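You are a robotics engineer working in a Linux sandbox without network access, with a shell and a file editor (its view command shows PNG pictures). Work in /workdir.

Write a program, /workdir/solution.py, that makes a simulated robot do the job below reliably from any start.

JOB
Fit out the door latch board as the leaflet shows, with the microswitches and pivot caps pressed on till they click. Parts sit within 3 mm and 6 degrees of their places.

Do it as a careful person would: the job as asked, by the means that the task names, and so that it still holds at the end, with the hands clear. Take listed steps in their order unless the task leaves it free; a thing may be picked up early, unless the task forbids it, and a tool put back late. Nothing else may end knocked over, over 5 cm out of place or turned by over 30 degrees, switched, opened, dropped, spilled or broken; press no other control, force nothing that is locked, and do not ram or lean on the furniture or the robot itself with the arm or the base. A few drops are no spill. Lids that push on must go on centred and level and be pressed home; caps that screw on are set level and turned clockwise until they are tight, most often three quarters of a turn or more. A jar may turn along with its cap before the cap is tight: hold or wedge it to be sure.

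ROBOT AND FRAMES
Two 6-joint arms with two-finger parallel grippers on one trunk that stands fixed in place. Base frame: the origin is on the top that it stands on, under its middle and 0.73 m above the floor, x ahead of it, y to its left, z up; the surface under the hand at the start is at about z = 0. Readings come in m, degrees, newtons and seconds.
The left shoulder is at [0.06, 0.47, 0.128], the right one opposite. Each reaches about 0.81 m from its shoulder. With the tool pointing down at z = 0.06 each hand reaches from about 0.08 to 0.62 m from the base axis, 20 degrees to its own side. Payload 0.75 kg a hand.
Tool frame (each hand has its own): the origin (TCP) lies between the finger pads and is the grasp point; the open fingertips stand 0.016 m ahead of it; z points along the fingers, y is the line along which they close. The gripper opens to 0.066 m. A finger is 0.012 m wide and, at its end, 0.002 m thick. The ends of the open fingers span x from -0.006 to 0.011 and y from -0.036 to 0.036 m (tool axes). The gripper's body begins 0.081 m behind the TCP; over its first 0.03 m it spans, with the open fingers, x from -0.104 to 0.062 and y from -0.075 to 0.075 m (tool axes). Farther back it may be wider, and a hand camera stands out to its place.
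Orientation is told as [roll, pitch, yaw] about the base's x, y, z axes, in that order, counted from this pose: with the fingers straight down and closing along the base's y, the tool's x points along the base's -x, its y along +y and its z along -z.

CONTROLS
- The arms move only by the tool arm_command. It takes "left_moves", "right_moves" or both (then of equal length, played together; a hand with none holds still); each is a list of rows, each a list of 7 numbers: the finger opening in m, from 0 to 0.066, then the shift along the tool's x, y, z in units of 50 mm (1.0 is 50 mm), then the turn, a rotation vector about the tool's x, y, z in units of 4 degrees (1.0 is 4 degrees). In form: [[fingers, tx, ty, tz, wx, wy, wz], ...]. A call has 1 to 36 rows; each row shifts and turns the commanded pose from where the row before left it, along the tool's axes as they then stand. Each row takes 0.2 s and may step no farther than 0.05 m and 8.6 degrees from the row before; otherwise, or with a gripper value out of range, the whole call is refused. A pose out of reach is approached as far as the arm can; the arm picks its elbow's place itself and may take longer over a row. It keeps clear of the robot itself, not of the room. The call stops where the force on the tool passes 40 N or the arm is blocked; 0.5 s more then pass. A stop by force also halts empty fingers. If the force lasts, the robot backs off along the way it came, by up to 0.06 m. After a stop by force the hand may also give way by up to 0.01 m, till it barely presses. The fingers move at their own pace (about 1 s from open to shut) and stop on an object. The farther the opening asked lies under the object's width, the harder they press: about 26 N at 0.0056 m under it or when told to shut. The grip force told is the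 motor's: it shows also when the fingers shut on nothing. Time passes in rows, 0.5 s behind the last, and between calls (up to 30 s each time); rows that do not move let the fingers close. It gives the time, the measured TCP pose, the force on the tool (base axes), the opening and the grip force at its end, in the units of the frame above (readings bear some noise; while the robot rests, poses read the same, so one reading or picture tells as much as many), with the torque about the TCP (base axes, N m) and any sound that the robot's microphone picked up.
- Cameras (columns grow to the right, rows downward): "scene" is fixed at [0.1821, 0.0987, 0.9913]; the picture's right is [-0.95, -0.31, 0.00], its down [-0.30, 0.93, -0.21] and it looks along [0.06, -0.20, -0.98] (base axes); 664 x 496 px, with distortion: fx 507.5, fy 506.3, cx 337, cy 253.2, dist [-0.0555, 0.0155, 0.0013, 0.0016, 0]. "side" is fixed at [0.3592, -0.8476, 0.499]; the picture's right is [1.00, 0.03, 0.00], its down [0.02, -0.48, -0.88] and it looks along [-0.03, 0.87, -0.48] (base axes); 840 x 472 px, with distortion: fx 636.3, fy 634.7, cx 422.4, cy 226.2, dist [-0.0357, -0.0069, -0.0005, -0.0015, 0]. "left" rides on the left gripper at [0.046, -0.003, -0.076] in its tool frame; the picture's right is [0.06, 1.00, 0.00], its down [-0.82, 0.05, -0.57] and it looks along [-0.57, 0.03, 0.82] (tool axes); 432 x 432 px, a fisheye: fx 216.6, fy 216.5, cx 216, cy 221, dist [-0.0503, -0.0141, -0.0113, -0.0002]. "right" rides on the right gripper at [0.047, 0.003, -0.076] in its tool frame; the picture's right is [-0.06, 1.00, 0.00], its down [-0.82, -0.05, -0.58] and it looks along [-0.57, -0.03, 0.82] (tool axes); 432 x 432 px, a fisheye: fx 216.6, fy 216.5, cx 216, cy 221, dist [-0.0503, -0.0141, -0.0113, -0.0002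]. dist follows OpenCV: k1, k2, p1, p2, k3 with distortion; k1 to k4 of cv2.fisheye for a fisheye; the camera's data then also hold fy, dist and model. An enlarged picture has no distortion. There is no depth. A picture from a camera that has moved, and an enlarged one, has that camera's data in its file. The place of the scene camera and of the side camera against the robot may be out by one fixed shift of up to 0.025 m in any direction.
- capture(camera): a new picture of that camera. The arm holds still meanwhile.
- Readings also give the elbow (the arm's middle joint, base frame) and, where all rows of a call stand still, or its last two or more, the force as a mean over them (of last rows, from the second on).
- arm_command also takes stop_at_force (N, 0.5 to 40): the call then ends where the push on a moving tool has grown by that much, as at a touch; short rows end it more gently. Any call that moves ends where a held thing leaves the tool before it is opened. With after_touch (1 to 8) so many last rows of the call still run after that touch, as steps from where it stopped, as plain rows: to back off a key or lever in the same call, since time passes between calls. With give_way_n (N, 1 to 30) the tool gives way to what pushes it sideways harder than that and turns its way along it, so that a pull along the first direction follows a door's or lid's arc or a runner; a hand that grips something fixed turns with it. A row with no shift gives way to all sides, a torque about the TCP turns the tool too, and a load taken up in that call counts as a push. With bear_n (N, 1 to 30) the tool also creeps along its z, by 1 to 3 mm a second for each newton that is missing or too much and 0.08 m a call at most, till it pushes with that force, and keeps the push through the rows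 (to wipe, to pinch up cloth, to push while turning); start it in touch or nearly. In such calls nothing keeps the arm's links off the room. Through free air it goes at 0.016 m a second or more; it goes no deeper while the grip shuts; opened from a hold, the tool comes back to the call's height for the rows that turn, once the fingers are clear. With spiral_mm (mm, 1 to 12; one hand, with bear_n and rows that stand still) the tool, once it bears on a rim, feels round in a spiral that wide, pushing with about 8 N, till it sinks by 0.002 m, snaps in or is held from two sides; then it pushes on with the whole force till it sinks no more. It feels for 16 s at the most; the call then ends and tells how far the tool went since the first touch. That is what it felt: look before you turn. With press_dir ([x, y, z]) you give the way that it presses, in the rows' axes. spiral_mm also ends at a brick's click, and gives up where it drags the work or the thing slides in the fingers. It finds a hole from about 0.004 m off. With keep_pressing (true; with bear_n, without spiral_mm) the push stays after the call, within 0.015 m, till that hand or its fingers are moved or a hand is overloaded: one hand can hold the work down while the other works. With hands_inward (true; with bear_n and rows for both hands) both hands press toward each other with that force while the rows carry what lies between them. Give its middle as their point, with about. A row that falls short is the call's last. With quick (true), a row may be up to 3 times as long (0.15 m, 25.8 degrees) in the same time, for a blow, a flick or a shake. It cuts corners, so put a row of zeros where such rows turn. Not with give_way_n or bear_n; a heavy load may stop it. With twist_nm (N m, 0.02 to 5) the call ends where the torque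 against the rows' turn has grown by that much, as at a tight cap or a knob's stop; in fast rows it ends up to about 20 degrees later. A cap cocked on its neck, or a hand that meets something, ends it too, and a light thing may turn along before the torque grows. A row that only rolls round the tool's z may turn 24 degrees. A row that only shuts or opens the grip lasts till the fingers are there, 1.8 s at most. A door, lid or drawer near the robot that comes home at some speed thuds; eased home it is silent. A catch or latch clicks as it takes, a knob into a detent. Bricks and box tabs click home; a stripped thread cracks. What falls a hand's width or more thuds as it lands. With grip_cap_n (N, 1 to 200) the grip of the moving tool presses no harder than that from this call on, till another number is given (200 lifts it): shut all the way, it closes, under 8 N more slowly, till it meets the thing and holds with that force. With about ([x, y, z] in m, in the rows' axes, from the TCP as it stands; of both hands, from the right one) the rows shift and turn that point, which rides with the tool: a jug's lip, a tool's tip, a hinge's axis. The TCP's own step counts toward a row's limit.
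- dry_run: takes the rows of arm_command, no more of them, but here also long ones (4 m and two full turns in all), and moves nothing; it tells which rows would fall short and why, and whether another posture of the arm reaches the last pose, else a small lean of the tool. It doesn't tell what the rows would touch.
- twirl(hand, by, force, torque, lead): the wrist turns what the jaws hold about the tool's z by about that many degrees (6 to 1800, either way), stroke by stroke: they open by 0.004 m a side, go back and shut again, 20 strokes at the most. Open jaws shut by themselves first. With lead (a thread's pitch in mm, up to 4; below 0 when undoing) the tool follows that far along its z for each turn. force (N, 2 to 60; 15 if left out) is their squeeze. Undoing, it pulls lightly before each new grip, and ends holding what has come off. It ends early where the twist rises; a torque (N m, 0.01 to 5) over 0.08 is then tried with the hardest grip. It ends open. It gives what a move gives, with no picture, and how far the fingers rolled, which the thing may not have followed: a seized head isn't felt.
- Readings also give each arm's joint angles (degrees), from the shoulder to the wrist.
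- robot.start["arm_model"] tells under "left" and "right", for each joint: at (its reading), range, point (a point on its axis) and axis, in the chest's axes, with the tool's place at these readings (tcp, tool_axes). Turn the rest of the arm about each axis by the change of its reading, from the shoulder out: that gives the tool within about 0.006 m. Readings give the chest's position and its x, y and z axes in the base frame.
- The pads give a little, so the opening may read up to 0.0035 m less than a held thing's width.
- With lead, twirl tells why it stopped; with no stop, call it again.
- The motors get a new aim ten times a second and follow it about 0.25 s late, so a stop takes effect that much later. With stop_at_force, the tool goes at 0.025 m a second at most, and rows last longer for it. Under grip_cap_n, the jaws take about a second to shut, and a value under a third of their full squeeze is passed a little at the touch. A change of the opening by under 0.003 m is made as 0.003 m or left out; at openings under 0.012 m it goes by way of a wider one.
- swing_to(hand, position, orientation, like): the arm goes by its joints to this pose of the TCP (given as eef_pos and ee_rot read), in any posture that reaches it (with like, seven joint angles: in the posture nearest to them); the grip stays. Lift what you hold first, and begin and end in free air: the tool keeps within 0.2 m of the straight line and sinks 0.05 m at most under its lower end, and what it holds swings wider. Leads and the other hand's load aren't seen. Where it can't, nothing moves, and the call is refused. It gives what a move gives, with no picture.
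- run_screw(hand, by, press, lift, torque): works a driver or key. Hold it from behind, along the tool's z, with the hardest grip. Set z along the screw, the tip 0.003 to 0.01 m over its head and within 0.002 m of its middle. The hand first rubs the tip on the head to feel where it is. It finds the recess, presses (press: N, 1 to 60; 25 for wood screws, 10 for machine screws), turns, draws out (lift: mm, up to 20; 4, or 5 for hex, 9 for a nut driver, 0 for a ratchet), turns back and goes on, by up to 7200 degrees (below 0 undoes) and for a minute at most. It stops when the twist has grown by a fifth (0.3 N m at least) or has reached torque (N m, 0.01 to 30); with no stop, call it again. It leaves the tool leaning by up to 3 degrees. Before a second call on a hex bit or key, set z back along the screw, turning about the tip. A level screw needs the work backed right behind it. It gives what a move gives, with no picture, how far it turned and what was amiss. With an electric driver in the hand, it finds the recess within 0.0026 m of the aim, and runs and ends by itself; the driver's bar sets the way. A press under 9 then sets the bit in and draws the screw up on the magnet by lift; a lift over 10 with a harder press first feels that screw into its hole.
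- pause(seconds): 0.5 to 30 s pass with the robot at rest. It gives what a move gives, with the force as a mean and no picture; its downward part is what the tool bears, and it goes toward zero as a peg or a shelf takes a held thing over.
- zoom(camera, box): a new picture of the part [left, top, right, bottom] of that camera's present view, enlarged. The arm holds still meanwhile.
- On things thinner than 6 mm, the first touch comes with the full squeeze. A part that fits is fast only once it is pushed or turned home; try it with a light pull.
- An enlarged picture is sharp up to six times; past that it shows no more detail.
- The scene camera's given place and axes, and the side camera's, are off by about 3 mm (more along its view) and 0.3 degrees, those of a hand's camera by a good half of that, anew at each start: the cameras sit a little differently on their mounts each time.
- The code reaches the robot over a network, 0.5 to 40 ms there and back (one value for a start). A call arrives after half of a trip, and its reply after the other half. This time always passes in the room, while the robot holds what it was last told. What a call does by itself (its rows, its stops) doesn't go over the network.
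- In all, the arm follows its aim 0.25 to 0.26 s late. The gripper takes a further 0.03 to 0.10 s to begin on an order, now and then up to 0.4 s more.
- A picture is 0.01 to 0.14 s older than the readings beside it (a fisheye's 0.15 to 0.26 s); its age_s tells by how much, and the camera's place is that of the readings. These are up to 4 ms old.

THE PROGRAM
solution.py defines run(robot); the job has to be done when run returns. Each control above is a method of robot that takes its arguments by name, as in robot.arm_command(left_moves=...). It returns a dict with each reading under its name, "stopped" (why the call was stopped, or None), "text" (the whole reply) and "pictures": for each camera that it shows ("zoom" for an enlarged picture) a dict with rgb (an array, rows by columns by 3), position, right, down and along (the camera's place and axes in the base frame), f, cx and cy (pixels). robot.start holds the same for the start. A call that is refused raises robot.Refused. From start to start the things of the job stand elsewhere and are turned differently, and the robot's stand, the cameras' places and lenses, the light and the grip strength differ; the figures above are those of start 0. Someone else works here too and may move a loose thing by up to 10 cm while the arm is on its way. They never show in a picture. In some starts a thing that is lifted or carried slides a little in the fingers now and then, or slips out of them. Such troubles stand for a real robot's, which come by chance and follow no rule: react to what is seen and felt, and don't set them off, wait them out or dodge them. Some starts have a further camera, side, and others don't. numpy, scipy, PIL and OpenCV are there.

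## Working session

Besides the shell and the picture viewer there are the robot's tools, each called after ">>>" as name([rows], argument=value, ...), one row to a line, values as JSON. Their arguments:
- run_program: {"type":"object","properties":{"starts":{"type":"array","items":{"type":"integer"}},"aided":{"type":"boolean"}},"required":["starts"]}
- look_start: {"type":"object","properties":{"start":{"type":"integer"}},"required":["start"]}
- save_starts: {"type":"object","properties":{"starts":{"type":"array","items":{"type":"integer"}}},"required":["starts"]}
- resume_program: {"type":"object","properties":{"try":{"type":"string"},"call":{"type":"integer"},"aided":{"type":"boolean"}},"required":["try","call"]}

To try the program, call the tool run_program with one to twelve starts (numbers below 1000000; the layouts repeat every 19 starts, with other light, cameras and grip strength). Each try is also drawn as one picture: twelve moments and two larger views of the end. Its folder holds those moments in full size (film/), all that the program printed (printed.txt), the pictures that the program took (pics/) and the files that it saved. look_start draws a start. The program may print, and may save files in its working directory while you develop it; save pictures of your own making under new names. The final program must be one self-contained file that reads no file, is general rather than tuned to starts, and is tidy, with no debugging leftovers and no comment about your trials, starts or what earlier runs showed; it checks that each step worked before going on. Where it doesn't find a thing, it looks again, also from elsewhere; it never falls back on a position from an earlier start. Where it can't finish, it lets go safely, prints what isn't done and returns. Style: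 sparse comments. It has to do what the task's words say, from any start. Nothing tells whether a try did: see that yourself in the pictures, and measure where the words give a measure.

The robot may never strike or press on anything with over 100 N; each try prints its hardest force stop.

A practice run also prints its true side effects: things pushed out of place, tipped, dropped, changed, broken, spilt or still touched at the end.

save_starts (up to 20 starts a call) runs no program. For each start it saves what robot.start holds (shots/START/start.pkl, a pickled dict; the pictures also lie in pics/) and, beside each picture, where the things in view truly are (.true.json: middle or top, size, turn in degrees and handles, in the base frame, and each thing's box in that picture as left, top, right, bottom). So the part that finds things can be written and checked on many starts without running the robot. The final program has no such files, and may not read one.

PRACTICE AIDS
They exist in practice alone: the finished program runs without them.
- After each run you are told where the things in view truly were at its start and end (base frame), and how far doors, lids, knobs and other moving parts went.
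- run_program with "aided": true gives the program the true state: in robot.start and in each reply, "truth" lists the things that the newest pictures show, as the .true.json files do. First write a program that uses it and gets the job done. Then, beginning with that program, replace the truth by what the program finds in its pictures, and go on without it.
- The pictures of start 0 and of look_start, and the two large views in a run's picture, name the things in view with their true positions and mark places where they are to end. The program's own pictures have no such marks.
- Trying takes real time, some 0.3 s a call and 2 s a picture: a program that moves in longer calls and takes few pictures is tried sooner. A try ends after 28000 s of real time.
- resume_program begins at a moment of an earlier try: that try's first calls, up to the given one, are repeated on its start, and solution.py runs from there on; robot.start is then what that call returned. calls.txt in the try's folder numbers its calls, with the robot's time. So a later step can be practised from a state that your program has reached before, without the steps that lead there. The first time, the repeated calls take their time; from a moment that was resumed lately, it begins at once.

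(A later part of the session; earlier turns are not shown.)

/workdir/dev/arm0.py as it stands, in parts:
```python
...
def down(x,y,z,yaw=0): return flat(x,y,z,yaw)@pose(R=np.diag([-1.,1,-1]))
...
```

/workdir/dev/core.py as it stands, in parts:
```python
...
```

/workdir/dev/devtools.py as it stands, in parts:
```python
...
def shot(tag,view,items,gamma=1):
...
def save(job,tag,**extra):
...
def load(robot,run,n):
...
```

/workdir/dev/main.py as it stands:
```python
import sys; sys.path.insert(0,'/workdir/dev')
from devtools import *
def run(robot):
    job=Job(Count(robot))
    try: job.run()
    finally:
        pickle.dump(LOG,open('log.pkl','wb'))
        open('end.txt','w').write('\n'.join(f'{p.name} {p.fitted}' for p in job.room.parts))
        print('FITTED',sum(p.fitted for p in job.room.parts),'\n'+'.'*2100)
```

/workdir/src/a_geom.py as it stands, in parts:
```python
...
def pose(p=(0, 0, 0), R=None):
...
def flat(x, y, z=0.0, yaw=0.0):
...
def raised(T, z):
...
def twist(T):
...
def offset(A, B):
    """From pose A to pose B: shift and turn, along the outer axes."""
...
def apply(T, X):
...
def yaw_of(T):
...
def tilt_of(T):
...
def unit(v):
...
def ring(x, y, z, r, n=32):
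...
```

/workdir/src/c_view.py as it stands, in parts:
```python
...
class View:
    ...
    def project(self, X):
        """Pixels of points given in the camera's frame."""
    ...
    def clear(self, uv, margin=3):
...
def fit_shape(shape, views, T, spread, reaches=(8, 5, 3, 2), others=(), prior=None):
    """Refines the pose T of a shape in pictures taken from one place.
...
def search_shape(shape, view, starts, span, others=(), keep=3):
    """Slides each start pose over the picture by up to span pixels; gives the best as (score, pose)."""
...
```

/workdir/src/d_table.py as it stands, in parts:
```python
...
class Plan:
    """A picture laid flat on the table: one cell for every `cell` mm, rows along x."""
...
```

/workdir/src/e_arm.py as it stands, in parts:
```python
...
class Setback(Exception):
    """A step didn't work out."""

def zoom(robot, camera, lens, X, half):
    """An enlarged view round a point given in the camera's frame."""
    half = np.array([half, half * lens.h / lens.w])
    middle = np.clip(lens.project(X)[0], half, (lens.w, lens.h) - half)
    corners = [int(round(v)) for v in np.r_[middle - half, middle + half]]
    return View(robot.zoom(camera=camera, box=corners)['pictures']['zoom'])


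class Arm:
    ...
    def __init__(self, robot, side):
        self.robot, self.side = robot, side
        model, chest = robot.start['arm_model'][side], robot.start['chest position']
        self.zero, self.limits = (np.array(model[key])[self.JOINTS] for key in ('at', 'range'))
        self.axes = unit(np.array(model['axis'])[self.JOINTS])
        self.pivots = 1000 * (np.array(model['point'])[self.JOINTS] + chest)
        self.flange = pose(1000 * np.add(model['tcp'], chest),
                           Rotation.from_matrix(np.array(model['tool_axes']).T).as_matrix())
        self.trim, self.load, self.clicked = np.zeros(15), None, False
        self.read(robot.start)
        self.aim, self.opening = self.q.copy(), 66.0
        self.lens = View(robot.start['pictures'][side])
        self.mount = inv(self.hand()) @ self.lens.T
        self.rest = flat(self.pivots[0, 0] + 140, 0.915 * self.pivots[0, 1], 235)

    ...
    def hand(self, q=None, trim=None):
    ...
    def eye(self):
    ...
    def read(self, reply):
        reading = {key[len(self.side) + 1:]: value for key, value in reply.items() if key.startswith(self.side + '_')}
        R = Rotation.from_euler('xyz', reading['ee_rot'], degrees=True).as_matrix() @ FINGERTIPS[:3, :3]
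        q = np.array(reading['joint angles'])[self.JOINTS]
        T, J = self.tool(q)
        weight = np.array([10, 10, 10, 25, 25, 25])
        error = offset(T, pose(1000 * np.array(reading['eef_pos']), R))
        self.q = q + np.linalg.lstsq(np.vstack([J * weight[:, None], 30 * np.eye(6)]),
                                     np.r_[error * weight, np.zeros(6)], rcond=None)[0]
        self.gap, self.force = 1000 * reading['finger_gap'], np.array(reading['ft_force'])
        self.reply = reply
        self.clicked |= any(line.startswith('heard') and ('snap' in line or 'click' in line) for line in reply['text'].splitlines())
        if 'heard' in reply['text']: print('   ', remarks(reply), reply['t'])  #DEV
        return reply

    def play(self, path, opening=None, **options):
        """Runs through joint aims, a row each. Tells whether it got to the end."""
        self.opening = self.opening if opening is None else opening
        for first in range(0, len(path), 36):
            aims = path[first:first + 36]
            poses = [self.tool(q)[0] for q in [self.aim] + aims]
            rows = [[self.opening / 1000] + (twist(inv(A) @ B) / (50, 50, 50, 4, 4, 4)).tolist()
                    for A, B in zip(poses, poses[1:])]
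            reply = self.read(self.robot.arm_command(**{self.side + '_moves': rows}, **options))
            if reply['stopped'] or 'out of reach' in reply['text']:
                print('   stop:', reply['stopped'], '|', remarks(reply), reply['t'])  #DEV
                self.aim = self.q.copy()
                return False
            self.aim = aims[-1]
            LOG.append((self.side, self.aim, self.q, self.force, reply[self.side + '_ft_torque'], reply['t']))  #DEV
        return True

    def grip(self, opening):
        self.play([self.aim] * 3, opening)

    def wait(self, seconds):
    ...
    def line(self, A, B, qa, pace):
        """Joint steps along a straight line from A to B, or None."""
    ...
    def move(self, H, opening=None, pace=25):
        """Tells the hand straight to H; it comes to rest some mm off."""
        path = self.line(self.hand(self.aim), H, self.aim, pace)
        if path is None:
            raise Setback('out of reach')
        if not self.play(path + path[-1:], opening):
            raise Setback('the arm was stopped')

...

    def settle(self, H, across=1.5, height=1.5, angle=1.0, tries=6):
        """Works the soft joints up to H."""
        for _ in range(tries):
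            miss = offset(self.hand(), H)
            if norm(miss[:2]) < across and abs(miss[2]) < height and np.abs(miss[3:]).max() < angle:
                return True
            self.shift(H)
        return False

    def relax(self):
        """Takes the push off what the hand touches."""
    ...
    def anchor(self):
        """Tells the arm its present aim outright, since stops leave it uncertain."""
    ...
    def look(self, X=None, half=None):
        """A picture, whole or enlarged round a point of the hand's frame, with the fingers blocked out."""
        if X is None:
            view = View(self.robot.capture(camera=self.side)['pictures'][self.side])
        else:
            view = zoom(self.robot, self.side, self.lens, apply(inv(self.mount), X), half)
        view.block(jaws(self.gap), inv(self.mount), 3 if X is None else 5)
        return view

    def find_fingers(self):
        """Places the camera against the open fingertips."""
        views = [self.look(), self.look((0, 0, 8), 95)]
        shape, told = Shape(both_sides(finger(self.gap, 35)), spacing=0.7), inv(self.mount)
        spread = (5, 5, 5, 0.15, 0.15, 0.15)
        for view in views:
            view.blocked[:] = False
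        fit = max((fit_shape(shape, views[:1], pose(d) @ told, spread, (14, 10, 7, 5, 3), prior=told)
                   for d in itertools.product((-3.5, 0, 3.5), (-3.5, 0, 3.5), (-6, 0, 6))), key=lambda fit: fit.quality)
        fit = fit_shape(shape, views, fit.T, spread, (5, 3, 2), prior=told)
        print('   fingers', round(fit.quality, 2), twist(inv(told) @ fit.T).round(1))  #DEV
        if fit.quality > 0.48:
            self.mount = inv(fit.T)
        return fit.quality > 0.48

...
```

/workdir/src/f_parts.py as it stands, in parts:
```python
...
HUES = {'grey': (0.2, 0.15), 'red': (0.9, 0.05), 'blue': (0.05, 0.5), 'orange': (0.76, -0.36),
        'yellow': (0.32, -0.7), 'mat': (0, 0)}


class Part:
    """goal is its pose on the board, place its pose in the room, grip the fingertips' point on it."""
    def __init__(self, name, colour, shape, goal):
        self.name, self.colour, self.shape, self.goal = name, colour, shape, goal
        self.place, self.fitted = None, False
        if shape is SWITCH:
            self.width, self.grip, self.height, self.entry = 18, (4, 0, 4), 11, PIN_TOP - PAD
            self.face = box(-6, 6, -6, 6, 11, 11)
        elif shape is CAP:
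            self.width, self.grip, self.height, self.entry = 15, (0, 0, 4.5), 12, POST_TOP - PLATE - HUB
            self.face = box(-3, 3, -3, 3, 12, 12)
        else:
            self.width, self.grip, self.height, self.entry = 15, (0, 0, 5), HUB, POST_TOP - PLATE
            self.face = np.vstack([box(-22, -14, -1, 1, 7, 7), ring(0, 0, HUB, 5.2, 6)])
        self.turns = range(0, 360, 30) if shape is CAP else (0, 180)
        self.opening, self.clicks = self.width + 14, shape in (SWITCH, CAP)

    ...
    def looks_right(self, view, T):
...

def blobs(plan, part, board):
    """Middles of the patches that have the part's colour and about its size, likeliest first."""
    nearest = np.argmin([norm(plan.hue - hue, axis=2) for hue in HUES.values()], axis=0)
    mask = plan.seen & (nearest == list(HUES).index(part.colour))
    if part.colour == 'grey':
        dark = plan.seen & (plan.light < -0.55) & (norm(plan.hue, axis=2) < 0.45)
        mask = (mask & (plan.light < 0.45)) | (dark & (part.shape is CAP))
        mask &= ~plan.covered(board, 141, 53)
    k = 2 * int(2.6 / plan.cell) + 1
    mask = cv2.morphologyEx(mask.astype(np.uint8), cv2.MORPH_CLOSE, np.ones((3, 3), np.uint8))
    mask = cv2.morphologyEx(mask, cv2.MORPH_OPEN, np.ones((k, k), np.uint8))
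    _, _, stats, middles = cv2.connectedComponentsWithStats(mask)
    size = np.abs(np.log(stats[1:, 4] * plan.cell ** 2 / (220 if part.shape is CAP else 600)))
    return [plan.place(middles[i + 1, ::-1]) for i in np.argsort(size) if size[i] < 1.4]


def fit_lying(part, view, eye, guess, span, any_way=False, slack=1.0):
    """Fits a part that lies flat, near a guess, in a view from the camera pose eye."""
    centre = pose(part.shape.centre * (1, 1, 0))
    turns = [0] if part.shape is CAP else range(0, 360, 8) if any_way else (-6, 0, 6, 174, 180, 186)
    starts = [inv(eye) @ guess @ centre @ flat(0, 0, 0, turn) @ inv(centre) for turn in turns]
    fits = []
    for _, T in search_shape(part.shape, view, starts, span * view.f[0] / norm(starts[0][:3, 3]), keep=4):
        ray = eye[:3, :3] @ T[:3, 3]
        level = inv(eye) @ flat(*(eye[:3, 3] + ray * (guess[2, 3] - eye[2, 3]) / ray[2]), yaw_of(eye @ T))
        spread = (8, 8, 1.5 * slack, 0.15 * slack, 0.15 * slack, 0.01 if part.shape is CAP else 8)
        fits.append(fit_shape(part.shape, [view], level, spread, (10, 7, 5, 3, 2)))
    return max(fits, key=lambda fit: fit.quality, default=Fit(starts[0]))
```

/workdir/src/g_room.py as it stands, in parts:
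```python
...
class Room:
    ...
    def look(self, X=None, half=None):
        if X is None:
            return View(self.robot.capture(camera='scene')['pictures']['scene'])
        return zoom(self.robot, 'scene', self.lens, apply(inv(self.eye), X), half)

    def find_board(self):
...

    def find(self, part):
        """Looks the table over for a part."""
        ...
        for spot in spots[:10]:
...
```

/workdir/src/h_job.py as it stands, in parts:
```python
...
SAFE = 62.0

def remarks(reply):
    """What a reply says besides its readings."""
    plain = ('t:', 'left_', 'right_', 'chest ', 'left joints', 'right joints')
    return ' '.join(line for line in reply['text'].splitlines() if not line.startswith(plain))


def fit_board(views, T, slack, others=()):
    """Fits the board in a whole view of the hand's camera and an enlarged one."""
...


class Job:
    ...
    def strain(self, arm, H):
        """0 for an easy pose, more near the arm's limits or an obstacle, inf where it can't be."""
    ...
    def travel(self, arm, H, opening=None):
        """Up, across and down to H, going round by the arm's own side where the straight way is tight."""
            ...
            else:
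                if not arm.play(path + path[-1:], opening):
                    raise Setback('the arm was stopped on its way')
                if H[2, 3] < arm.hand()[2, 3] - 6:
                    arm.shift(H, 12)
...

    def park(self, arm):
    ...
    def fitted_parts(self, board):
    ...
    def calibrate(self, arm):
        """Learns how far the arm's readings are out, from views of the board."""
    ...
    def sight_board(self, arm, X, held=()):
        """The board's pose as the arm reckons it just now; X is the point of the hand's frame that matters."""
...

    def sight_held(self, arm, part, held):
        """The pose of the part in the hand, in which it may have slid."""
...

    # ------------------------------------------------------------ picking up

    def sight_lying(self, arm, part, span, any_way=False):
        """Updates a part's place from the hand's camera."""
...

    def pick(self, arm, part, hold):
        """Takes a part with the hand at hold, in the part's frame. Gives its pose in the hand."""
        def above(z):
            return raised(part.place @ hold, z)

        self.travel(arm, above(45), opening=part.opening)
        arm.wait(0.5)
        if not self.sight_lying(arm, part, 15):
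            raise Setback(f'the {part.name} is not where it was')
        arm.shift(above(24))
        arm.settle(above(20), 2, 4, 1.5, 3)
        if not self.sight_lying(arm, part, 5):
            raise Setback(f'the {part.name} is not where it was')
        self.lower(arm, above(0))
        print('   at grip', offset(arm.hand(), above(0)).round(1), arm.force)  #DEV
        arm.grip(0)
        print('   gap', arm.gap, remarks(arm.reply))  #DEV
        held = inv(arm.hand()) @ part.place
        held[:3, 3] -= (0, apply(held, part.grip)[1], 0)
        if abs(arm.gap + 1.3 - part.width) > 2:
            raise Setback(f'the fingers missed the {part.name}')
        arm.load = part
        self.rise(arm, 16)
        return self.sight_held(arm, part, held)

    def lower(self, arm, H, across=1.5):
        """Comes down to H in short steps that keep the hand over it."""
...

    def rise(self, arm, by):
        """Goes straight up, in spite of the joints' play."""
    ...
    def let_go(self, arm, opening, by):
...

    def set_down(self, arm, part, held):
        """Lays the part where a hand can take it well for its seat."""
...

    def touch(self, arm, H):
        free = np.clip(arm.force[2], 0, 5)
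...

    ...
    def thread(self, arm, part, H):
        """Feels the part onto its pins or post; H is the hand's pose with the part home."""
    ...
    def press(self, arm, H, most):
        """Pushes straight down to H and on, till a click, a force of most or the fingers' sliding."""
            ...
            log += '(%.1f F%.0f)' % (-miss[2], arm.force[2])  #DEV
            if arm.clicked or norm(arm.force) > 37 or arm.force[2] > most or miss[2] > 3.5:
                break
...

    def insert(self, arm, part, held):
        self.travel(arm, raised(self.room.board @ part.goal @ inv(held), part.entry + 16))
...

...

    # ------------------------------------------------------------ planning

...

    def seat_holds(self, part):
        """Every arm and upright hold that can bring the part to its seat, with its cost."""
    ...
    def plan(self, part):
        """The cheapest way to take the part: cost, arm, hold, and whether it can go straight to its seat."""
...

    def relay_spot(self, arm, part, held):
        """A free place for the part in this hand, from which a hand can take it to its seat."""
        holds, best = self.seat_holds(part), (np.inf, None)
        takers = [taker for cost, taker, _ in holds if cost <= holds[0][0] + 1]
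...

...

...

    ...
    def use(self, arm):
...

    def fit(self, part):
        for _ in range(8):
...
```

```bash
cd /workdir && cp -r src src_v1 && python - <<'EOF'
import re
def sub(f,a,b,cnt=1):
    s=open(f).read();assert a in s,(f,a);open(f,'w').write(s.replace(a,b,cnt))
def between(f,a,b,new):
    s=open(f).read();i=s.index(a);j=s.index(b,i) if b else len(s);open(f,'w').write(s[:i]+new+s[j:])

# ---- parts
f='src/f_parts.py'
sub(f,"""        'yellow': (0.32, -0.7), 'mat': (0, 0)}
""","""        'yellow': (0.32, -0.7), 'mat': (0, 0)}
TINTS = {'grey': (0.19, 0.14, 0.04), 'red': (0.72, 0.07, 0), 'blue': (0.07, 0.4, 0), 'orange': (0.48, -0.16, 0),
         'yellow': (0.2, -0.33, 0.06), 'black': (0.14, 0.06, -0.23)}
""")
between(f,"def blobs","def fit_lying",'''def blobs(plan, part):
    """Middles of the patches that stand out on all sides and have the part's colour, likeliest first."""
    size = part.shape.radius / plan.cell
    colour = np.dstack([plan.hue, 0.35 * plan.light, plan.mat | ~plan.seen]).astype(np.float32)
    colour = cv2.GaussianBlur(colour, (0, 0), min(size / 5, 4 / plan.cell))
    n, (h, w) = int(size + 7 / plan.cell), plan.seen.shape
    padded = np.pad(colour, ((n, n), (n, n), (0, 0)), 'edge')
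    around = np.array([padded[i:i + h, j:j + w] for i, j in np.rint(ring(n, n, 0, n, 24)[:, :2]).astype(int)])
    colour, tint = colour[..., :3], np.array(TINTS['black' if part.shape is CAP else part.colour])
    change = norm(around[..., :3] - colour, axis=3)
    stands_out = np.minimum(np.maximum(change[:12], change[12:]).min(0) / (norm(colour, axis=2) + 0.03), 1)
    likeness = np.exp(4 * (unit(colour) @ unit(tint) - 1) - np.log(norm(colour, axis=2) / norm(tint) + 1e-3) ** 2)
    score = (plan.seen * stands_out * likeness * (0.3 + 0.7 * around[..., 3].mean(0))).astype(np.float32)
    spread = cv2.GaussianBlur(score, (0, 0), size / 3)
    score = cv2.dilate(score, np.ones((n | 1, n | 1), np.uint8))
    peaks = np.argwhere((spread >= cv2.dilate(spread, np.ones((n | 1, n | 1), np.uint8))) & (score > 0.25))
    return plan.place(peaks[np.argsort(-(score + spread)[tuple(peaks.T)])])


''')
sub(f,"self.place, self.fitted = None, False","self.place, self.threaded, self.fitted = None, False, False")

# ---- room
f='src/g_room.py'
between(f,"    def find(self, part):",None,'''    def find(self, part, look, eye, tries=8):
        """Looks the table over for a part, with a camera that stands at eye."""
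        whole = look()
        known = [apply(p.place, p.shape.centre)[:2] for p in self.parts if p is not part and p.place is not None]

        def vacant(spot):
            beside = np.abs(apply(inv(self.board), (*spot, 0))[:2]) > (139, 51)
            return beside.any() and all(norm(spot - other) > 12 for other in known)

        span, best = 8 + part.shape.radius / 2, (0.7 if part.shape is CAP else 0.55, None)
        for spot in [spot for spot in blobs(Plan(whole, eye, self.AREA, 2), part) if vacant(spot)][:tries]:
            centre = np.array([*spot, 6])
            view = look(centre, np.clip(whole.f[0] * (part.shape.radius + span) / norm(centre - eye[:3, 3]), whole.w / 12, 130))
            fit = fit_lying(part, view, eye, flat(*spot) @ pose(-part.shape.centre * (1, 1, 0)), span, any_way=True, slack=2)
            place = eye @ fit.T
            print('   find', part.name, spot.round(), round(fit.quality, 2), part.looks_right(view, fit.T), (apply(place, part.shape.centre)[:2] - spot).round())  #DEV
            if fit.quality > best[0] and part.looks_right(view, fit.T) and vacant(apply(place, part.shape.centre)[:2]):
                best = (fit.quality, flat(*place[:2, 3], 0, yaw_of(place)))
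                if fit.quality > 0.75:
                    break
        part.place = best[1]
        return part.place is not None
''')

# ---- arm
f='src/e_arm.py'
sub(f,"self.trim, self.load, self.clicked = np.zeros(15), None, False","self.trim, self.clicked = np.zeros(15), False\n        self.load = self.held = None")
between(f,"        self.clicked |= any(","    def play",'''        return self.listen(reply)

    def listen(self, reply):
        sounds = [line for line in reply['text'].splitlines() if line.startswith('heard')]
        self.clicked |= any('snap' in line or 'click' in line for line in sounds)
        if sounds: print('   ', remarks(reply), reply.get('t'))  #DEV
        return reply

''')
sub(f,'''def zoom(robot, camera, lens, X, half):
    """An enlarged view round a point given in the camera's frame."""
    half = np.array([half, half * lens.h / lens.w])
    middle = np.clip(lens.project(X)[0], half, (lens.w, lens.h) - half)
    corners = [int(round(v)) for v in np.r_[middle - half, middle + half]]
    return View(robot.zoom(camera=camera, box=corners)['pictures']['zoom'])
''','''def frame_round(lens, X, half):
    """The box to enlarge round a point given in the camera's frame."""
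    half = min(half, lens.w / 2) * np.array([1, lens.h / lens.w])
    middle = np.clip(lens.project(X)[0], half, (lens.w, lens.h) - half)
    return [int(round(v)) for v in np.r_[middle - half, middle + half]]
''')
sub(f,'''            view = View(self.robot.capture(camera=self.side)['pictures'][self.side])
        else:
            view = zoom(self.robot, self.side, self.lens, apply(inv(self.mount), X), half)
''','''            view = View(self.listen(self.robot.capture(camera=self.side))['pictures'][self.side])
        else:
            corners = frame_round(self.lens, apply(inv(self.mount), X), half)
            view = View(self.listen(self.robot.zoom(camera=self.side, box=corners))['pictures']['zoom'])
''')
sub(f,'''    def find_fingers(self):''','''    def look_about(self, X=None, half=None):
        """As look, with the point given in the room."""
        return self.look() if X is None else self.look(apply(inv(self.hand()), X), half)

    def find_fingers(self):''')
sub(f,'''    def grip(self, opening):''','''    def run(self, path, opening=None):
        if path is None:
            raise Setback('out of reach')
        through = self.play(path + path[-1:], opening)
        if self.load and self.gap < self.load.width - 6:
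            raise Setback('it slipped out of the fingers')
        if not through:
            raise Setback('the arm was stopped')

    def grip(self, opening):''')
between(f,"        path = self.line(self.hand(self.aim), H, self.aim, pace)","    def settle",'''        self.run(self.line(self.hand(self.aim), H, self.aim, pace), opening)

    def shift(self, H, pace=8, opening=None):
        """Moves the aim by as much as the hand is short of H."""
        path = self.line(self.hand(), H, self.q, pace)
        self.run(path and [q + self.aim - self.q for q in path], opening)

''')
sub('src/g_room.py',"        return zoom(self.robot, 'scene', self.lens, apply(inv(self.eye), X), half)",
"        corners = frame_round(self.lens, apply(inv(self.eye), X), half)\n        return View(self.robot.zoom(camera='scene', box=corners)['pictures']['zoom'])")

# ---- job
f='src/h_job.py'
between(f,"def remarks","def fit_board","")
open('dev/core.py','a').write('''
def remarks(reply):
    plain = ('t:', 'left_', 'right_', 'chest ', 'left joints', 'right joints')
    return ' '.join(line for line in reply['text'].splitlines() if not line.startswith(plain))
''')
sub(f,'''                if not arm.play(path + path[-1:], opening):
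                    raise Setback('the arm was stopped on its way')
''','''                arm.run(path, opening)
''')
between(f,"    def sight_held","    # ------------------------------------------------------------ picking",'''    def sight_held(self, arm):
        """Updates the pose of the part in the hand, in which it may have slid."""
        part, held = arm.load, arm.held
        grip, half = pose(part.grip), min(85, 2 * part.shape.radius + 15)
        near = [(0, 0, yaw) for yaw in (-4, 0, 4)]
        far = list(itertools.product([0], range(-36, 37, 12), range(-36, 37, 6)))
        for turns, span, half in ((near, 40, half), (far, 70, half + 25)):
            view = arm.look(apply(held, part.shape.centre), half)
            starts = [inv(arm.mount) @ held @ grip @ pose(R=rot(turn)) @ inv(grip) for turn in turns]
            starts = [inv(arm.mount) @ held] + [T for _, T in search_shape(part.shape, view, starts, span, keep=5)]
            spread = (3, 3, 3, 2, 4, 0.01 if part.shape is CAP else 5)
            fit = max((fit_shape(part.shape, [view], T, spread, (10, 7, 5, 3, 2)) for T in starts), key=lambda fit: fit.quality)
            print('   held', round(fit.quality, 2), offset(held, arm.mount @ fit.T).round(1), 'gap', round(arm.gap, 1))  #DEV
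            shot('held', view, [(part.shape, fit.T)], 0.7)  #DEV
            if fit.quality > (0.65 if turns is near else 0.5):
                arm.held = arm.mount @ fit.T
                return True
        return False

''')
between(f,"    def pick(self","    def lower",'''    def pick(self, arm, part, hold):
        """Takes a part with the hand at hold, in the part's frame."""
        def above(z):
            return raised(part.place @ hold, z)

        self.travel(arm, above(45), opening=part.opening)
        arm.wait(0.5)
        if not self.sight_lying(arm, part, 15):
            raise Setback('it is not where it was')
        arm.shift(above(24))
        arm.settle(above(20), 2, 4, 1.5, 3)
        if not self.sight_lying(arm, part, 5):
            raise Setback('it is not where it was')
        self.lower(arm, above(0))
        print('   at grip', offset(arm.hand(), above(0)).round(1), arm.force)  #DEV
        arm.grip(0)
        print('   gap', arm.gap, remarks(arm.reply))  #DEV
        if abs(arm.gap + 1.3 - part.width) > 2:
            raise Setback('the fingers missed it')
        arm.load, arm.held = part, inv(arm.hand()) @ part.place
        arm.held[1, 3] -= apply(arm.held, part.grip)[1]
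        self.rise(arm, 16)
        if not self.sight_held(arm):
            raise Setback('it is not made out in the hand')

''')
between(f,"    def set_down","    def touch",'''    def set_down(self, arm):
        """Lays the held part where a hand can take it well for its seat."""
        part, spot = arm.load, self.relay_spot(arm)
        self.travel(arm, raised(spot @ inv(arm.held), 22))
        arm.wait(0.5)
        self.sight_held(arm)
        self.lower(arm, spot @ inv(arm.held))
        self.touch(arm, spot @ inv(arm.held))
        place = arm.hand() @ arm.held
        part.place = flat(*place[:2, 3], 0, yaw_of(place))
        self.let_go(arm, part.opening + 6, 22)

''')
sub(f,"or miss[2] > 3.5:","or miss[2] > 2.2:")
between(f,"    def insert","    # ------------------------------------------------------------ planning",'''    def insert(self, arm):
        """Brings the held part onto its pins or post, pushes it down and lets go."""
        part = arm.load
        self.travel(arm, raised(self.room.board @ part.goal @ inv(arm.held), part.entry + 16))
        for _ in range(4):
            arm.wait(0.5)
            if not self.sight_held(arm):
                raise Setback('it is not made out in the hand')
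            board = self.sight_board(arm, (0, 0, -18), [(part.shape, inv(arm.mount) @ arm.held, 1.0)])
            H = board @ part.goal @ inv(arm.held)
            save(self, 'hover', arm=self.arms.index(arm), part=self.room.parts.index(part), B=board)  #DEV
            arm.clicked = False
            if self.thread(arm, part, H):
                if self.press(arm, H, 33 if part.clicks else 10) < (2.6 if part.clicks else 2) or arm.clicked:
                    part.place, part.threaded = self.room.board @ part.goal, True
                    return self.let_go(arm, part.opening, 24)
                arm.relax()
            self.rise(arm, H[2, 3] + part.entry + 12 - arm.hand()[2, 3])
        raise Setback('it does not go on')

    def sight_seated(self, arm, part):
        """The board's pose, and the shift and turn of the part from its place on it (None if it isn't there)."""
        arm.wait(0.5)
        T = inv(arm.eye()) @ self.room.board @ part.goal
        centre = apply(arm.mount @ T, part.shape.centre)
        board = self.sight_board(arm, centre, [(part.shape, T, 1.0)])
        T = inv(arm.eye()) @ board @ part.goal
        view = arm.look(centre, np.clip(230 * (part.shape.radius + 6) / norm(apply(T, part.shape.centre)), 40, 100))
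        spread, others = (1, 1, 2, 2, 2, 0.01 if part.shape is CAP else 3), self.fitted_parts(T @ inv(part.goal))
        fit = max((fit_shape(part.shape, [view], T @ pose((0, 0, z)), spread, (10, 7, 5, 3, 2), others) for z in (0, 2.5)),
                  key=lambda fit: fit.quality)
        print('   check', round(fit.quality, 2), twist(inv(T) @ fit.T).round(1))  #DEV
        shot('check', view, [(part.shape, fit.T)], 0.7)  #DEV
        return board, twist(inv(T) @ fit.T) if fit.quality > 0.45 else None

    def push_home(self, arm, part, board):
        """Presses on the part's top with the fingertips: shut, or astride a lever's post."""
        seat = board @ part.goal
        H = flat(*apply(seat, (0, 0, part.height)), yaw_of(arm.hand()))
        arm.grip(0 if part.clicks else 8)
        arm.settle(raised(H, 10), 1, 3)
        self.lower(arm, raised(H, 4))
        self.press(arm, H, 35 if part.clicks else 20)
        self.let_go(arm, arm.opening, 14)
        arm.grip(part.opening)

    def finish(self, arm, part):
        """Makes sure that the part is home: a click is heard, or it is seen right down."""
        for push in range(3):
            board, out = self.sight_seated(arm, part)
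            if arm.clicked and part.clicks:
                return
            if out is None or norm(out[:2]) > 2.5 or abs(out[5]) > 5:
                part.threaded = False
                raise Setback('it is not seen in its place')
            if out[2] < (0.8 if part.clicks else 1.5) and (push or not part.clicks):
                return
            self.push_home(arm, part, board)
        if not arm.clicked:
            raise Setback('it does not go home')

''')
sub(f,'''    def relay_spot(self, arm, part, held):
        """A free place for the part in this hand, from which a hand can take it to its seat."""
''','''    def relay_spot(self, arm):
        """A free place for the part in this hand, from which a hand can take it to its seat."""
        part, held = arm.load, arm.held
''')
between(f,"    def fit(self, part):",None,'''    def lookouts(self, arm):
        """Poses from which the hand's camera overlooks the table."""
        for x, y, wrist in ((200, 0.35, 0), (330, 0.3, 50), (330, 0.3, -50), (240, 0.3, 130), (240, 0.3, -130)):
            centre = np.array([x, y * arm.pivots[0, 1], 150])
            H = flat(*centre, np.degrees(np.arctan2(*(centre - arm.pivots[0])[1::-1])) + wrist)
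            if np.isfinite(self.strain(arm, H)):
                yield H

    def locate(self, part):
        """Looks for a part from above, then from the hands."""
        self.use(None)
        if self.room.find(part, self.room.look, self.room.eye):
            return
        for arm in self.arms:
            self.use(arm)
            for H in self.lookouts(arm):
                self.travel(arm, H, opening=66)
                arm.wait(0.5)
                if self.room.find(part, arm.look_about, arm.eye(), 4):
                    return
        save(self, 'lost', part=self.room.parts.index(part))  #DEV
        raise Setback('it is not found')

    def attempt(self, part):
        """Brings the part to its seat, or one stage nearer."""
        if part.threaded:
            _, arm, hold = self.seat_holds(part)[0]
            self.use(arm)
            self.travel(arm, raised(part.place @ hold, 24), opening=part.opening)
        else:
            if part.place is None:
                self.locate(part)
            cost, arm, hold, direct = self.plan(part)
            print(part.name, twist(part.place).round()[[0, 1, 5]], arm.side, 'direct' if direct else 'relay', round(cost, 1), 'lean', round(tilt_of(hold)))  #DEV
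            if not np.isfinite(cost):
                raise Setback('it is out of reach')
            self.use(arm)
            self.pick(arm, part, hold)
            if not direct:
                return self.set_down(arm)
            self.insert(arm)
        self.finish(arm, part)
        part.fitted = True

    def withdraw(self, arm):
        """Lays down what the hand still holds and lifts it clear."""
        if arm.load and arm.gap > 4:
            self.set_down(arm)
        arm.load = None
        if arm.hand()[2, 3] < SAFE:
            arm.grip(max(arm.opening, arm.gap + 10, 28))
            self.rise(arm, SAFE - arm.hand()[2, 3])
        arm.anchor()

    def dare(self, what, step, *arguments):
        """Runs a step; tells what went wrong, if anything did."""
        try:
            step(*arguments)
            return True
        except (Setback, self.robot.Refused) as trouble:
            print(f'{what}: {trouble}')
            save(self, 'setback')  #DEV
            return False

    def fit(self, part):
        for _ in range(10):
            if self.dare(part.name, self.attempt, part):
                if part.fitted:
                    return True
                continue
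            for arm in self.arms:
                if not any(self.dare(f'{arm.side} hand', self.withdraw, arm) for _ in range(3)):
                    return False
            if not part.threaded:
                part.place = None
        return False

    def share_caps(self):
        """Gives each post the cap that is easier to bring to it."""
        caps = self.room.parts[-2:]
        if all(cap.place is not None for cap in caps):
            costs = []
            for _ in range(2):
                caps[0].place, caps[1].place = caps[1].place, caps[0].place
                costs.append(sum(self.plan(cap)[0] for cap in caps))
            if costs[0] < costs[1]:
                caps[0].place, caps[1].place = caps[1].place, caps[0].place

    def prepare(self):
        for arm in self.arms:
            arm.move(arm.rest)
        if not self.room.find_board():
            raise Setback('it is not found')
        for part in self.room.parts:
            self.room.find(part, self.room.look, self.room.eye)
        for arm in self.arms:
            if not (self.calibrate(arm) or self.calibrate(arm)):
                raise Setback(f'it is not made out from the {arm.side} hand')
            self.park(arm)
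        save(self, 'cal')  #DEV

    def run(self):
        if any(self.dare('latch board', self.prepare) for _ in range(2)):
            for part in self.room.parts:
                if part is self.room.parts[-2]:
                    self.share_caps()
                if not self.fit(part):
                    break
            for arm in self.arms:
                self.dare(f'{arm.side} hand', self.park, arm)
        left = [part.name for part in self.room.parts if not part.fitted]
        print('Not done: ' + ', '.join(left) if left else 'The latch board is fitted out.')


def run(robot):
    Job(robot).run()
''')
EOF
cat > dev/build.py <<'EOF'
import glob,sys
s=''.join(l for f in sorted(glob.glob('/workdir/src/[a-y]_*.py')) for l in open(f) if not l.rstrip().endswith('#DEV'))
compile(s,'solution.py','exec')
open(sys.argv[1] if len(sys.argv)>1 else '/workdir/solution.py','w').write(s);print(len(s.splitlines()),'lines')
EOF
python dev/build.py /tmp/b.py; python -m pyflakes /tmp/b.py 2>&1 | head; cp dev/main.py solution.py
cat > dev/sum.sh <<'EOF'
#!/bin/bash
for d in $(ls -d /workdir/runs/$1_* | sort -V); do echo "== $(basename $d) $(grep FITTED $d/printed.txt) snaps $(grep -c 'heard: snap' $d/printed.txt) calls $(wc -l < $d/calls.txt)"; grep -E "^[a-zLN].*: |stop:|Error|LOST|thud|heard: [^s]" $d/printed.txt | cut -c1-${2:-170} | uniq -c | head -${3:-8}; done
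EOF
```

```text
1326 lines
python3.13: No module named pyflakes
```

>>> run_program(starts=[1,3,6,12,14,15,16,17,18,1023,1036,1000], aided=true)

```text
start 1: the program ran to its end; ended at 633 s after 578 calls; force stops 0; side effects: none; picture: runs/020_start1/film.png
truly, at the start (base frame, m): orange latch lever middle [0.446, -0.112, 0.007], turned 119.0 degrees; yellow latch lever middle [0.454, 0.213, 0.007], turned -106.0 degrees; grey microswitch middle [0.236, 0.159, 0.006], turned 168.0 degrees; red microswitch middle [0.173, 0.127, 0.006], turned -53.0 degrees; blue microswitch middle [0.262, 0.016, 0.006], turned 145.0 degrees; pivot cap middle [0.38, -0.236, 0.006], turned 130.0 degrees; pivot cap middle [0.384, -0.166, 0.006], turned -96.0 degrees; leaflet middle [0.653, 0.125, 0.133], turned -89.0 degrees; fan wheel middle [0.374, 0.431, 0.024], turned -90.0 degrees; terminal cover middle [0.259, 0.44, 0.007], turned -90.0 degrees; diode carton middle [0.639, -0.29, 0.025], turned -99.0 degrees; orange thrust collar middle [0.259, 0.495, 0.004], turned -90.0 degrees; thumb nut middle [0.389, 0.53, 0.01], turned -90.0 degrees
truly, at the end (base frame, m): orange latch lever middle [0.351, 0.133, 0.023], turned -90.0 degrees; yellow latch lever middle [0.352, 0.011, 0.023], turned -90.0 degrees; grey microswitch middle [0.378, 0.143, 0.025], turned -90.0 degrees; red microswitch middle [0.36, 0.057, 0.025], turned -90.0 degrees; blue microswitch middle [0.379, -0.019, 0.025], turned -89.0 degrees; pivot cap middle [0.345, 0.11, 0.037], turned 34.0 degrees; pivot cap middle [0.345, 0.018, 0.037], turned 165.0 degrees; terminal cover middle [0.259, 0.44, 0.007], turned -90.0 degrees; orange thrust collar middle [0.259, 0.495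, 0.004], turned -90.0 degrees; blue spacer middle [0.259, 0.54, 0.01], turned -90.0 degrees; fan wheel middle [0.374, 0.431, 0.024], turned -90.0 degrees; blue spacer middle [0.259, 0.585, 0.01], turned -90.0 degrees; gold bearing strap middle [0.324, 0.56, 0.006], turned -95.0 degrees; thumb nut middle [0.389, 0.53, 0.01], turned -90.0 degrees; thumb nut middle [0.389, 0.585, 0.01], turned -90.0 degrees; fan bracket middle [0.354, 0.71, 0.049], turned -90.0 degrees
9 F1)(-0.9 -0.6 3.5 F-0)(0.5 -1.1 -0.8 F1)(-0.3 -0.2 -1.9 F1)(-0.3 -0.1 -2.6 F0)
    heard: snap 617.1
   press (4.6 F0)(1.6 F0)(1.8 F-2)(1.6 F3)(1.6 F5)(1.5 F10)(1.5 F8)(1.4 F14)(1.3 F17)(1.3 F17)(1.2 F20)(0.9 F19)(0.6 F22)(-1.2 F21) True [ -5.5 -10.1  21.1]
   board 0.89 [ 0.02 -0.07  0.57  0.08  0.1   0.01]
   check 0.79 [ 0.2 -0.1  0.7  0.1 -0.3 -0. ]
The latch board is fitted out.
FITTED 7 
.........................................................................................................................................................................................................................................................................................................................................................................................................................................................................................................................................................................................................................................................................................................................................................................................................................................................................................................................................................................................................................................................................................................................................................................................................................................................................................................................................................................................................................................................................................................................................................................................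...........................................................................................................................................................................................................................................................................................................................................................................................................................................................................................................................................................................................

start 3: the program ran to its end; ended at 645 s after 576 calls; force stops 0; side effects: none; picture: runs/020_start3/film.png
truly, at the start (base frame, m): orange latch lever middle [0.477, -0.047, 0.007], turned 37.0 degrees; yellow latch lever middle [0.466, 0.112, 0.007], turned 30.0 degrees; grey microswitch middle [0.342, 0.215, 0.006], turned -120.0 degrees; red microswitch middle [0.466, -0.167, 0.006], turned -52.0 degrees; blue microswitch middle [0.224, -0.012, 0.006], turned 111.0 degrees; pivot cap middle [0.275, -0.015, 0.006], turned 16.0 degrees; pivot cap middle [0.517, -0.212, 0.006], turned 159.0 degrees; fan wheel middle [0.374, 0.381, 0.024], turned -90.0 degrees; terminal cover middle [0.259, 0.39, 0.007], turned -90.0 degrees; diode carton middle [0.639, -0.34, 0.025], turned -99.0 degrees; leaflet middle [0.651, 0.022, 0.133], turned -89.0 degrees; orange thrust collar middle [0.259, 0.445, 0.004], turned -90.0 degrees; thumb nut middle [0.389, 0.48, 0.01], turned -90.0 degrees; blue spacer middle [0.259, 0.49, 0.01], turned -90.0 degrees; coupler carton middle [0.629, -0.47, 0.03], turned -87.0 degrees; fuse carton middle [0.639, 0.34, 0.018], turned -84.0 degrees
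truly, at the end (base frame, m): orange latch lever middle [0.352, 0.083, 0.023], turned -90.0 degrees; yellow latch lever middle [0.351, -0.04, 0.023], turned -90.0 degrees; grey microswitch middle [0.379, 0.093, 0.025], turned -90.0 degrees; red microswitch middle [0.36, 0.007, 0.025], turned -90.0 degrees; blue microswitch middle [0.378, -0.069, 0.025], turned -90.0 degrees; pivot cap middle [0.345, 0.06, 0.037], turned -78.0 degrees; pivot cap middle [0.345, -0.032, 0.037], turned 77.0 degrees; blue spacer middle [0.259, 0.49, 0.01], turned -90.0 degrees; orange thrust collar middle [0.259, 0.445, 0.004], turned -90.0 degrees; terminal cover middle [0.259, 0.39, 0.007], turned -90.0 degrees; blue spacer middle [0.259, 0.535, 0.01], turned -90.0 degrees; gold bearing strap middle [0.324, 0.51, 0.006], turned -95.0 degrees; fan wheel middle [0.374, 0.381, 0.024], turned -90.0 degrees; thumb nut middle [0.389, 0.48, 0.01], turned -90.0 degrees; thumb nut middle [0.389, 0.535, 0.01], turned -90.0 degrees; fan bracket middle [0.354, 0.66, 0.049], turned -90.0 degrees
16.4 F-2)(0.2 -3.3 16.5 F1)(0.6 -0.3 11.7 F2)(0.6 0.5 9.3 F0)(0.6 -2.2 8.5 F2)(0.6 -1.9 4.5 F2)(0.6 0.2 2.1 F1)(0.7 -0.1 1.0 F2)(0.5 -0.0 -1.1 F2)(0.7 0.2 -3.2 F2)
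    heard: snap 629.3
   press (4.0 F2)(2.1 F7)(1.9 F12)(1.8 F15)(0.5 F16) True [-2.4 -2.1 16.5]
   board 0.88 [-0.17  0.02  0.15 -0.09 -0.19  0.01]
   check 0.8 [-0.2 -0.5  0.5  0.1  0.2  0. ]
The latch board is fitted out.
FITTED 7 
....................................................................................................................................................................................................................................................................................................................................................................................................................................................................................................................................................................................................................................................................................................................................................................................................................................................................................................................................................................................................................................................................................................................................................................................................................................................................................................................................................................................................................................................................................................................................................................................................................................................................................................................................................................................................................................................................................................................................................................................................................................................................................................................................................................................

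start 6: the program ran to its end; ended at 568 s after 512 calls; force stops 0; side effects: none; picture: runs/020_start6/film.png
truly, at the start (base frame, m): orange latch lever middle [0.173, -0.041, 0.007], turned 157.0 degrees; yellow latch lever middle [0.448, -0.123, 0.007], turned 97.0 degrees; grey microswitch middle [0.245, 0.131, 0.006], turned 11.0 degrees; red microswitch middle [0.436, -0.22, 0.006], turned 163.0 degrees; blue microswitch middle [0.24, 0.058, 0.006], turned -168.0 degrees; pivot cap middle [0.39, -0.254, 0.006], turned 31.0 degrees; pivot cap middle [0.422, -0.341, 0.006], turned 86.0 degrees; fan wheel middle [0.374, 0.331, 0.024], turned -90.0 degrees; terminal cover middle [0.259, 0.34, 0.007], turned -90.0 degrees; leaflet middle [0.645, -0.045, 0.133], turned -89.0 degrees; orange thrust collar middle [0.259, 0.395, 0.004], turned -90.0 degrees; thumb nut middle [0.389, 0.43, 0.01], turned -90.0 degrees; fuse carton middle [0.639, 0.29, 0.018], turned -84.0 degrees; blue spacer middle [0.259, 0.44, 0.01], turned -90.0 degrees; gold bearing strap middle [0.324, 0.46, 0.006], turned -95.0 degrees
truly, at the end (base frame, m): orange latch lever middle [0.352, 0.033, 0.023], turned -90.0 degrees; yellow latch lever middle [0.351, -0.09, 0.023], turned -90.0 degrees; grey microswitch middle [0.378, 0.043, 0.025], turned -90.0 degrees; red microswitch middle [0.36, -0.043, 0.025], turned -90.0 degrees; blue microswitch middle [0.379, -0.119, 0.025], turned -90.0 degrees; pivot cap middle [0.345, -0.082, 0.037], turned -63.0 degrees; pivot cap middle [0.345, 0.01, 0.037], turned 12.0 degrees; blue spacer middle [0.259, 0.44, 0.01], turned -90.0 degrees; blue spacer middle [0.259, 0.485, 0.01], turned -90.0 degrees; orange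 thrust collar middle [0.259, 0.395, 0.004], turned -90.0 degrees; terminal cover middle [0.259, 0.34, 0.007], turned -90.0 degrees; gold bearing strap middle [0.324, 0.46, 0.006], turned -95.0 degrees; fan wheel middle [0.374, 0.331, 0.024], turned -90.0 degrees; thumb nut middle [0.389, 0.43, 0.01], turned -90.0 degrees; thumb nut middle [0.389, 0.485, 0.01], turned -90.0 degrees; fan bracket middle [0.354, 0.61, 0.049], turned -90.0 degrees
0)(0.4 1.3 14.2 F-0)(-3.6 2.7 12.8 F2)(-0.6 0.5 9.3 F2)(-0.7 -0.7 6.4 F4)(-0.6 -1.0 3.1 F2)(-0.8 -0.7 1.8 F0)(0.6 0.4 -0.3 F2)(-0.6 -0.2 -1.4 F2)(0.6 0.0 -4.7 F1)
    heard: snap 553.6
   press (2.5 F1)(1.6 F7)(1.4 F13)(1.4 F15)(0.4 F16) True [-6.2 -8.8 15.7]
   board 0.89 [ 0.03 -0.27  0.01  0.01  0.02 -0.03]
   check 0.72 [ 0.3 -0.2  0.3 -0.  -0.6 -0. ]
The latch board is fitted out.
FITTED 7 
.................................................................................................................................................................................................................................................................................................................................................................................................................................................................................................................................................................................................................................................................................................................................................................................................................................................................................................................................................................................................................................................................................................................................................................................................................................................................................................................................................................................................................................................................................................................................................................................................................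...................................................................................................................................................................................................................................................................................................................................................................................................................................................................................................................................................................

start 12: the program ran to its end; ended at 510 s after 444 calls; force stops 10, the hardest at 47 N; side effects: none; picture: runs/020_start12/film.png
truly, at the start (base frame, m): orange latch lever middle [0.141, -0.077, 0.007], turned -157.0 degrees; yellow latch lever middle [0.444, 0.066, 0.007], turned 59.0 degrees; grey microswitch middle [0.152, 0.263, 0.006], turned -98.0 degrees; red microswitch middle [0.38, 0.0, 0.006], turned 3.0 degrees; blue microswitch middle [0.42, -0.063, 0.006], turned 36.0 degrees; pivot cap middle [0.206, 0.087, 0.006], turned 99.0 degrees; pivot cap middle [0.47, -0.157, 0.006], turned 165.0 degrees; leaflet middle [0.61, 0.024, 0.133], turned -91.0 degrees; fan wheel middle [0.324, 0.381, 0.024], turned -90.0 degrees; terminal cover middle [0.209, 0.39, 0.007], turned -90.0 degrees; fuse carton middle [0.589, 0.34, 0.018], turned -84.0 degrees; orange thrust collar middle [0.209, 0.445, 0.004], turned -90.0 degrees; thumb nut middle [0.339, 0.48, 0.01], turned -90.0 degrees
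truly, at the end (base frame, m): orange latch lever middle [0.141, -0.077, 0.007], turned -157.0 degrees; yellow latch lever middle [0.444, 0.066, 0.007], turned 59.0 degrees; grey microswitch middle [0.328, 0.093, 0.025], turned -90.0 degrees; red microswitch middle [0.38, 0.0, 0.006], turned 3.0 degrees; blue microswitch middle [0.42, -0.063, 0.006], turned 36.0 degrees; pivot cap middle [0.206, 0.087, 0.006], turned 99.0 degrees; pivot cap middle [0.47, -0.157, 0.006], turned 165.0 degrees; terminal cover middle [0.209, 0.39, 0.007], turned -90.0 degrees; orange thrust collar middle [0.209, 0.445, 0.004], turned -90.0 degrees; blue spacer middle [0.209, 0.49, 0.01], turned -90.0 degrees; fan wheel middle [0.324, 0.381, 0.024], turned -90.0 degrees; blue spacer middle [0.209, 0.535, 0.01], turned -90.0 degrees; gold bearing strap middle [0.274, 0.51, 0.006], turned -95.0 degrees; thumb nut middle [0.339, 0.48, 0.01], turned -90.0 degrees; thumb nut middle [0.339, 0.535, 0.01], turned -90.0 degrees; fan bracket middle [0.304, 0.66, 0.049], turned -90.0 degrees
| stops so far: 10, the hardest at 47 N stopped in row 2 (right hand): the force on the tool passed its limit at 40 N (the readings are from after the stop); the commanded pose is now the measured one 495.1
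red microswitch: the arm was stopped
## checkpoint 434 setback
Not done: red microswitch, blue microswitch, orange latch lever, yellow latch lever, first pivot cap, second pivot cap
FITTED 1 
....................................................................................................................................................................................................................................................................................................................................................................................................................................................................................................................................................................................................................................................................................................................................................................................................................................................................................................................................................................................................................................................................................................................................................................................................................................................................................................................................................................................................................................................................................................................................................................................................................................................................................................................................................................................................................................................................................................................................................................................................................................................................................................................................................................................

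start 14: the program ran to its end; ended at 643 s after 593 calls; force stops 0; side effects: none; picture: runs/020_start14/film.png
truly, at the start (base frame, m): orange latch lever middle [0.294, -0.206, 0.007], turned 117.0 degrees; yellow latch lever middle [0.485, -0.046, 0.007], turned -71.0 degrees; grey microswitch middle [0.237, 0.172, 0.006], turned -102.0 degrees; red microswitch middle [0.448, 0.076, 0.006], turned -47.0 degrees; blue microswitch middle [0.219, 0.0, 0.006], turned -105.0 degrees; pivot cap middle [0.356, -0.219, 0.006], turned -15.0 degrees; pivot cap middle [0.418, -0.178, 0.006], turned 143.0 degrees; diode carton middle [0.639, -0.34, 0.025], turned -99.0 degrees; fan wheel middle [0.374, 0.381, 0.024], turned -90.0 degrees; terminal cover middle [0.259, 0.39, 0.007], turned -90.0 degrees; leaflet middle [0.651, 0.019, 0.133], turned -85.0 degrees; coupler carton middle [0.629, -0.47, 0.03], turned -87.0 degrees; orange thrust collar middle [0.259, 0.445, 0.004], turned -90.0 degrees; foot carton middle [0.739, -0.33, 0.025], turned -86.0 degrees; thumb nut middle [0.389, 0.48, 0.01], turned -90.0 degrees; blue spacer middle [0.259, 0.49, 0.01], turned -90.0 degrees
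truly, at the end (base frame, m): orange latch lever middle [0.351, 0.084, 0.023], turned -90.0 degrees; yellow latch lever middle [0.351, -0.039, 0.023], turned -89.0 degrees; grey microswitch middle [0.378, 0.093, 0.025], turned -90.0 degrees; red microswitch middle [0.36, 0.007, 0.025], turned -90.0 degrees; blue microswitch middle [0.379, -0.069, 0.025], turned -90.0 degrees; pivot cap middle [0.345, -0.032, 0.037], turned -105.0 degrees; pivot cap middle [0.345, 0.06, 0.037], turned 68.0 degrees; terminal cover middle [0.259, 0.39, 0.007], turned -90.0 degrees; orange thrust collar middle [0.259, 0.445, 0.004], turned -90.0 degrees; blue spacer middle [0.259, 0.49, 0.01], turned -90.0 degrees; blue spacer middle [0.259, 0.535, 0.01], turned -90.0 degrees; fan wheel middle [0.374, 0.381, 0.024], turned -90.0 degrees; gold bearing strap middle [0.324, 0.51, 0.006], turned -95.0 degrees; thumb nut middle [0.389, 0.48, 0.01], turned -90.0 degrees; thumb nut middle [0.389, 0.535, 0.01], turned -90.0 degrees; fan bracket middle [0.354, 0.66, 0.049], turned -90.0 degrees
-2.7 4.6 19.5 F1)(-0.3 -0.0 13.8 F2)(-1.2 -0.3 12.1 F2)(-0.6 -0.4 9.9 F1)(-0.2 -0.6 6.2 F2)(0.6 0.4 1.3 F2)(0.6 -0.7 -1.2 F1)(-0.3 -0.4 -2.5 F2)
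    heard: snap 628.5
   press (4.7 F2)(2.1 F3)(1.4 F9)(1.4 F14)(1.2 F15)(0.8 F18)(-0.4 F18) True [-4.6 -7.2 17.8]
   board 0.82 [-0.05 -0.09  0.23  0.04  0.05 -0.01]
   check 0.73 [ 0.4 -0.1 -0.   0.3 -0.5 -0. ]
The latch board is fitted out.
FITTED 7 
....................................................................................................................................................................................................................................................................................................................................................................................................................................................................................................................................................................................................................................................................................................................................................................................................................................................................................................................................................................................................................................................................................................................................................................................................................................................................................................................................................................................................................................................................................................................................................................................................................................................................................................................................................................................................................................................................................................................................................................................................................................................................................................................................................................................

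start 15: the program ran to its end; ended at 615 s after 578 calls; force stops 0; side effects: none; picture: runs/020_start15/film.png
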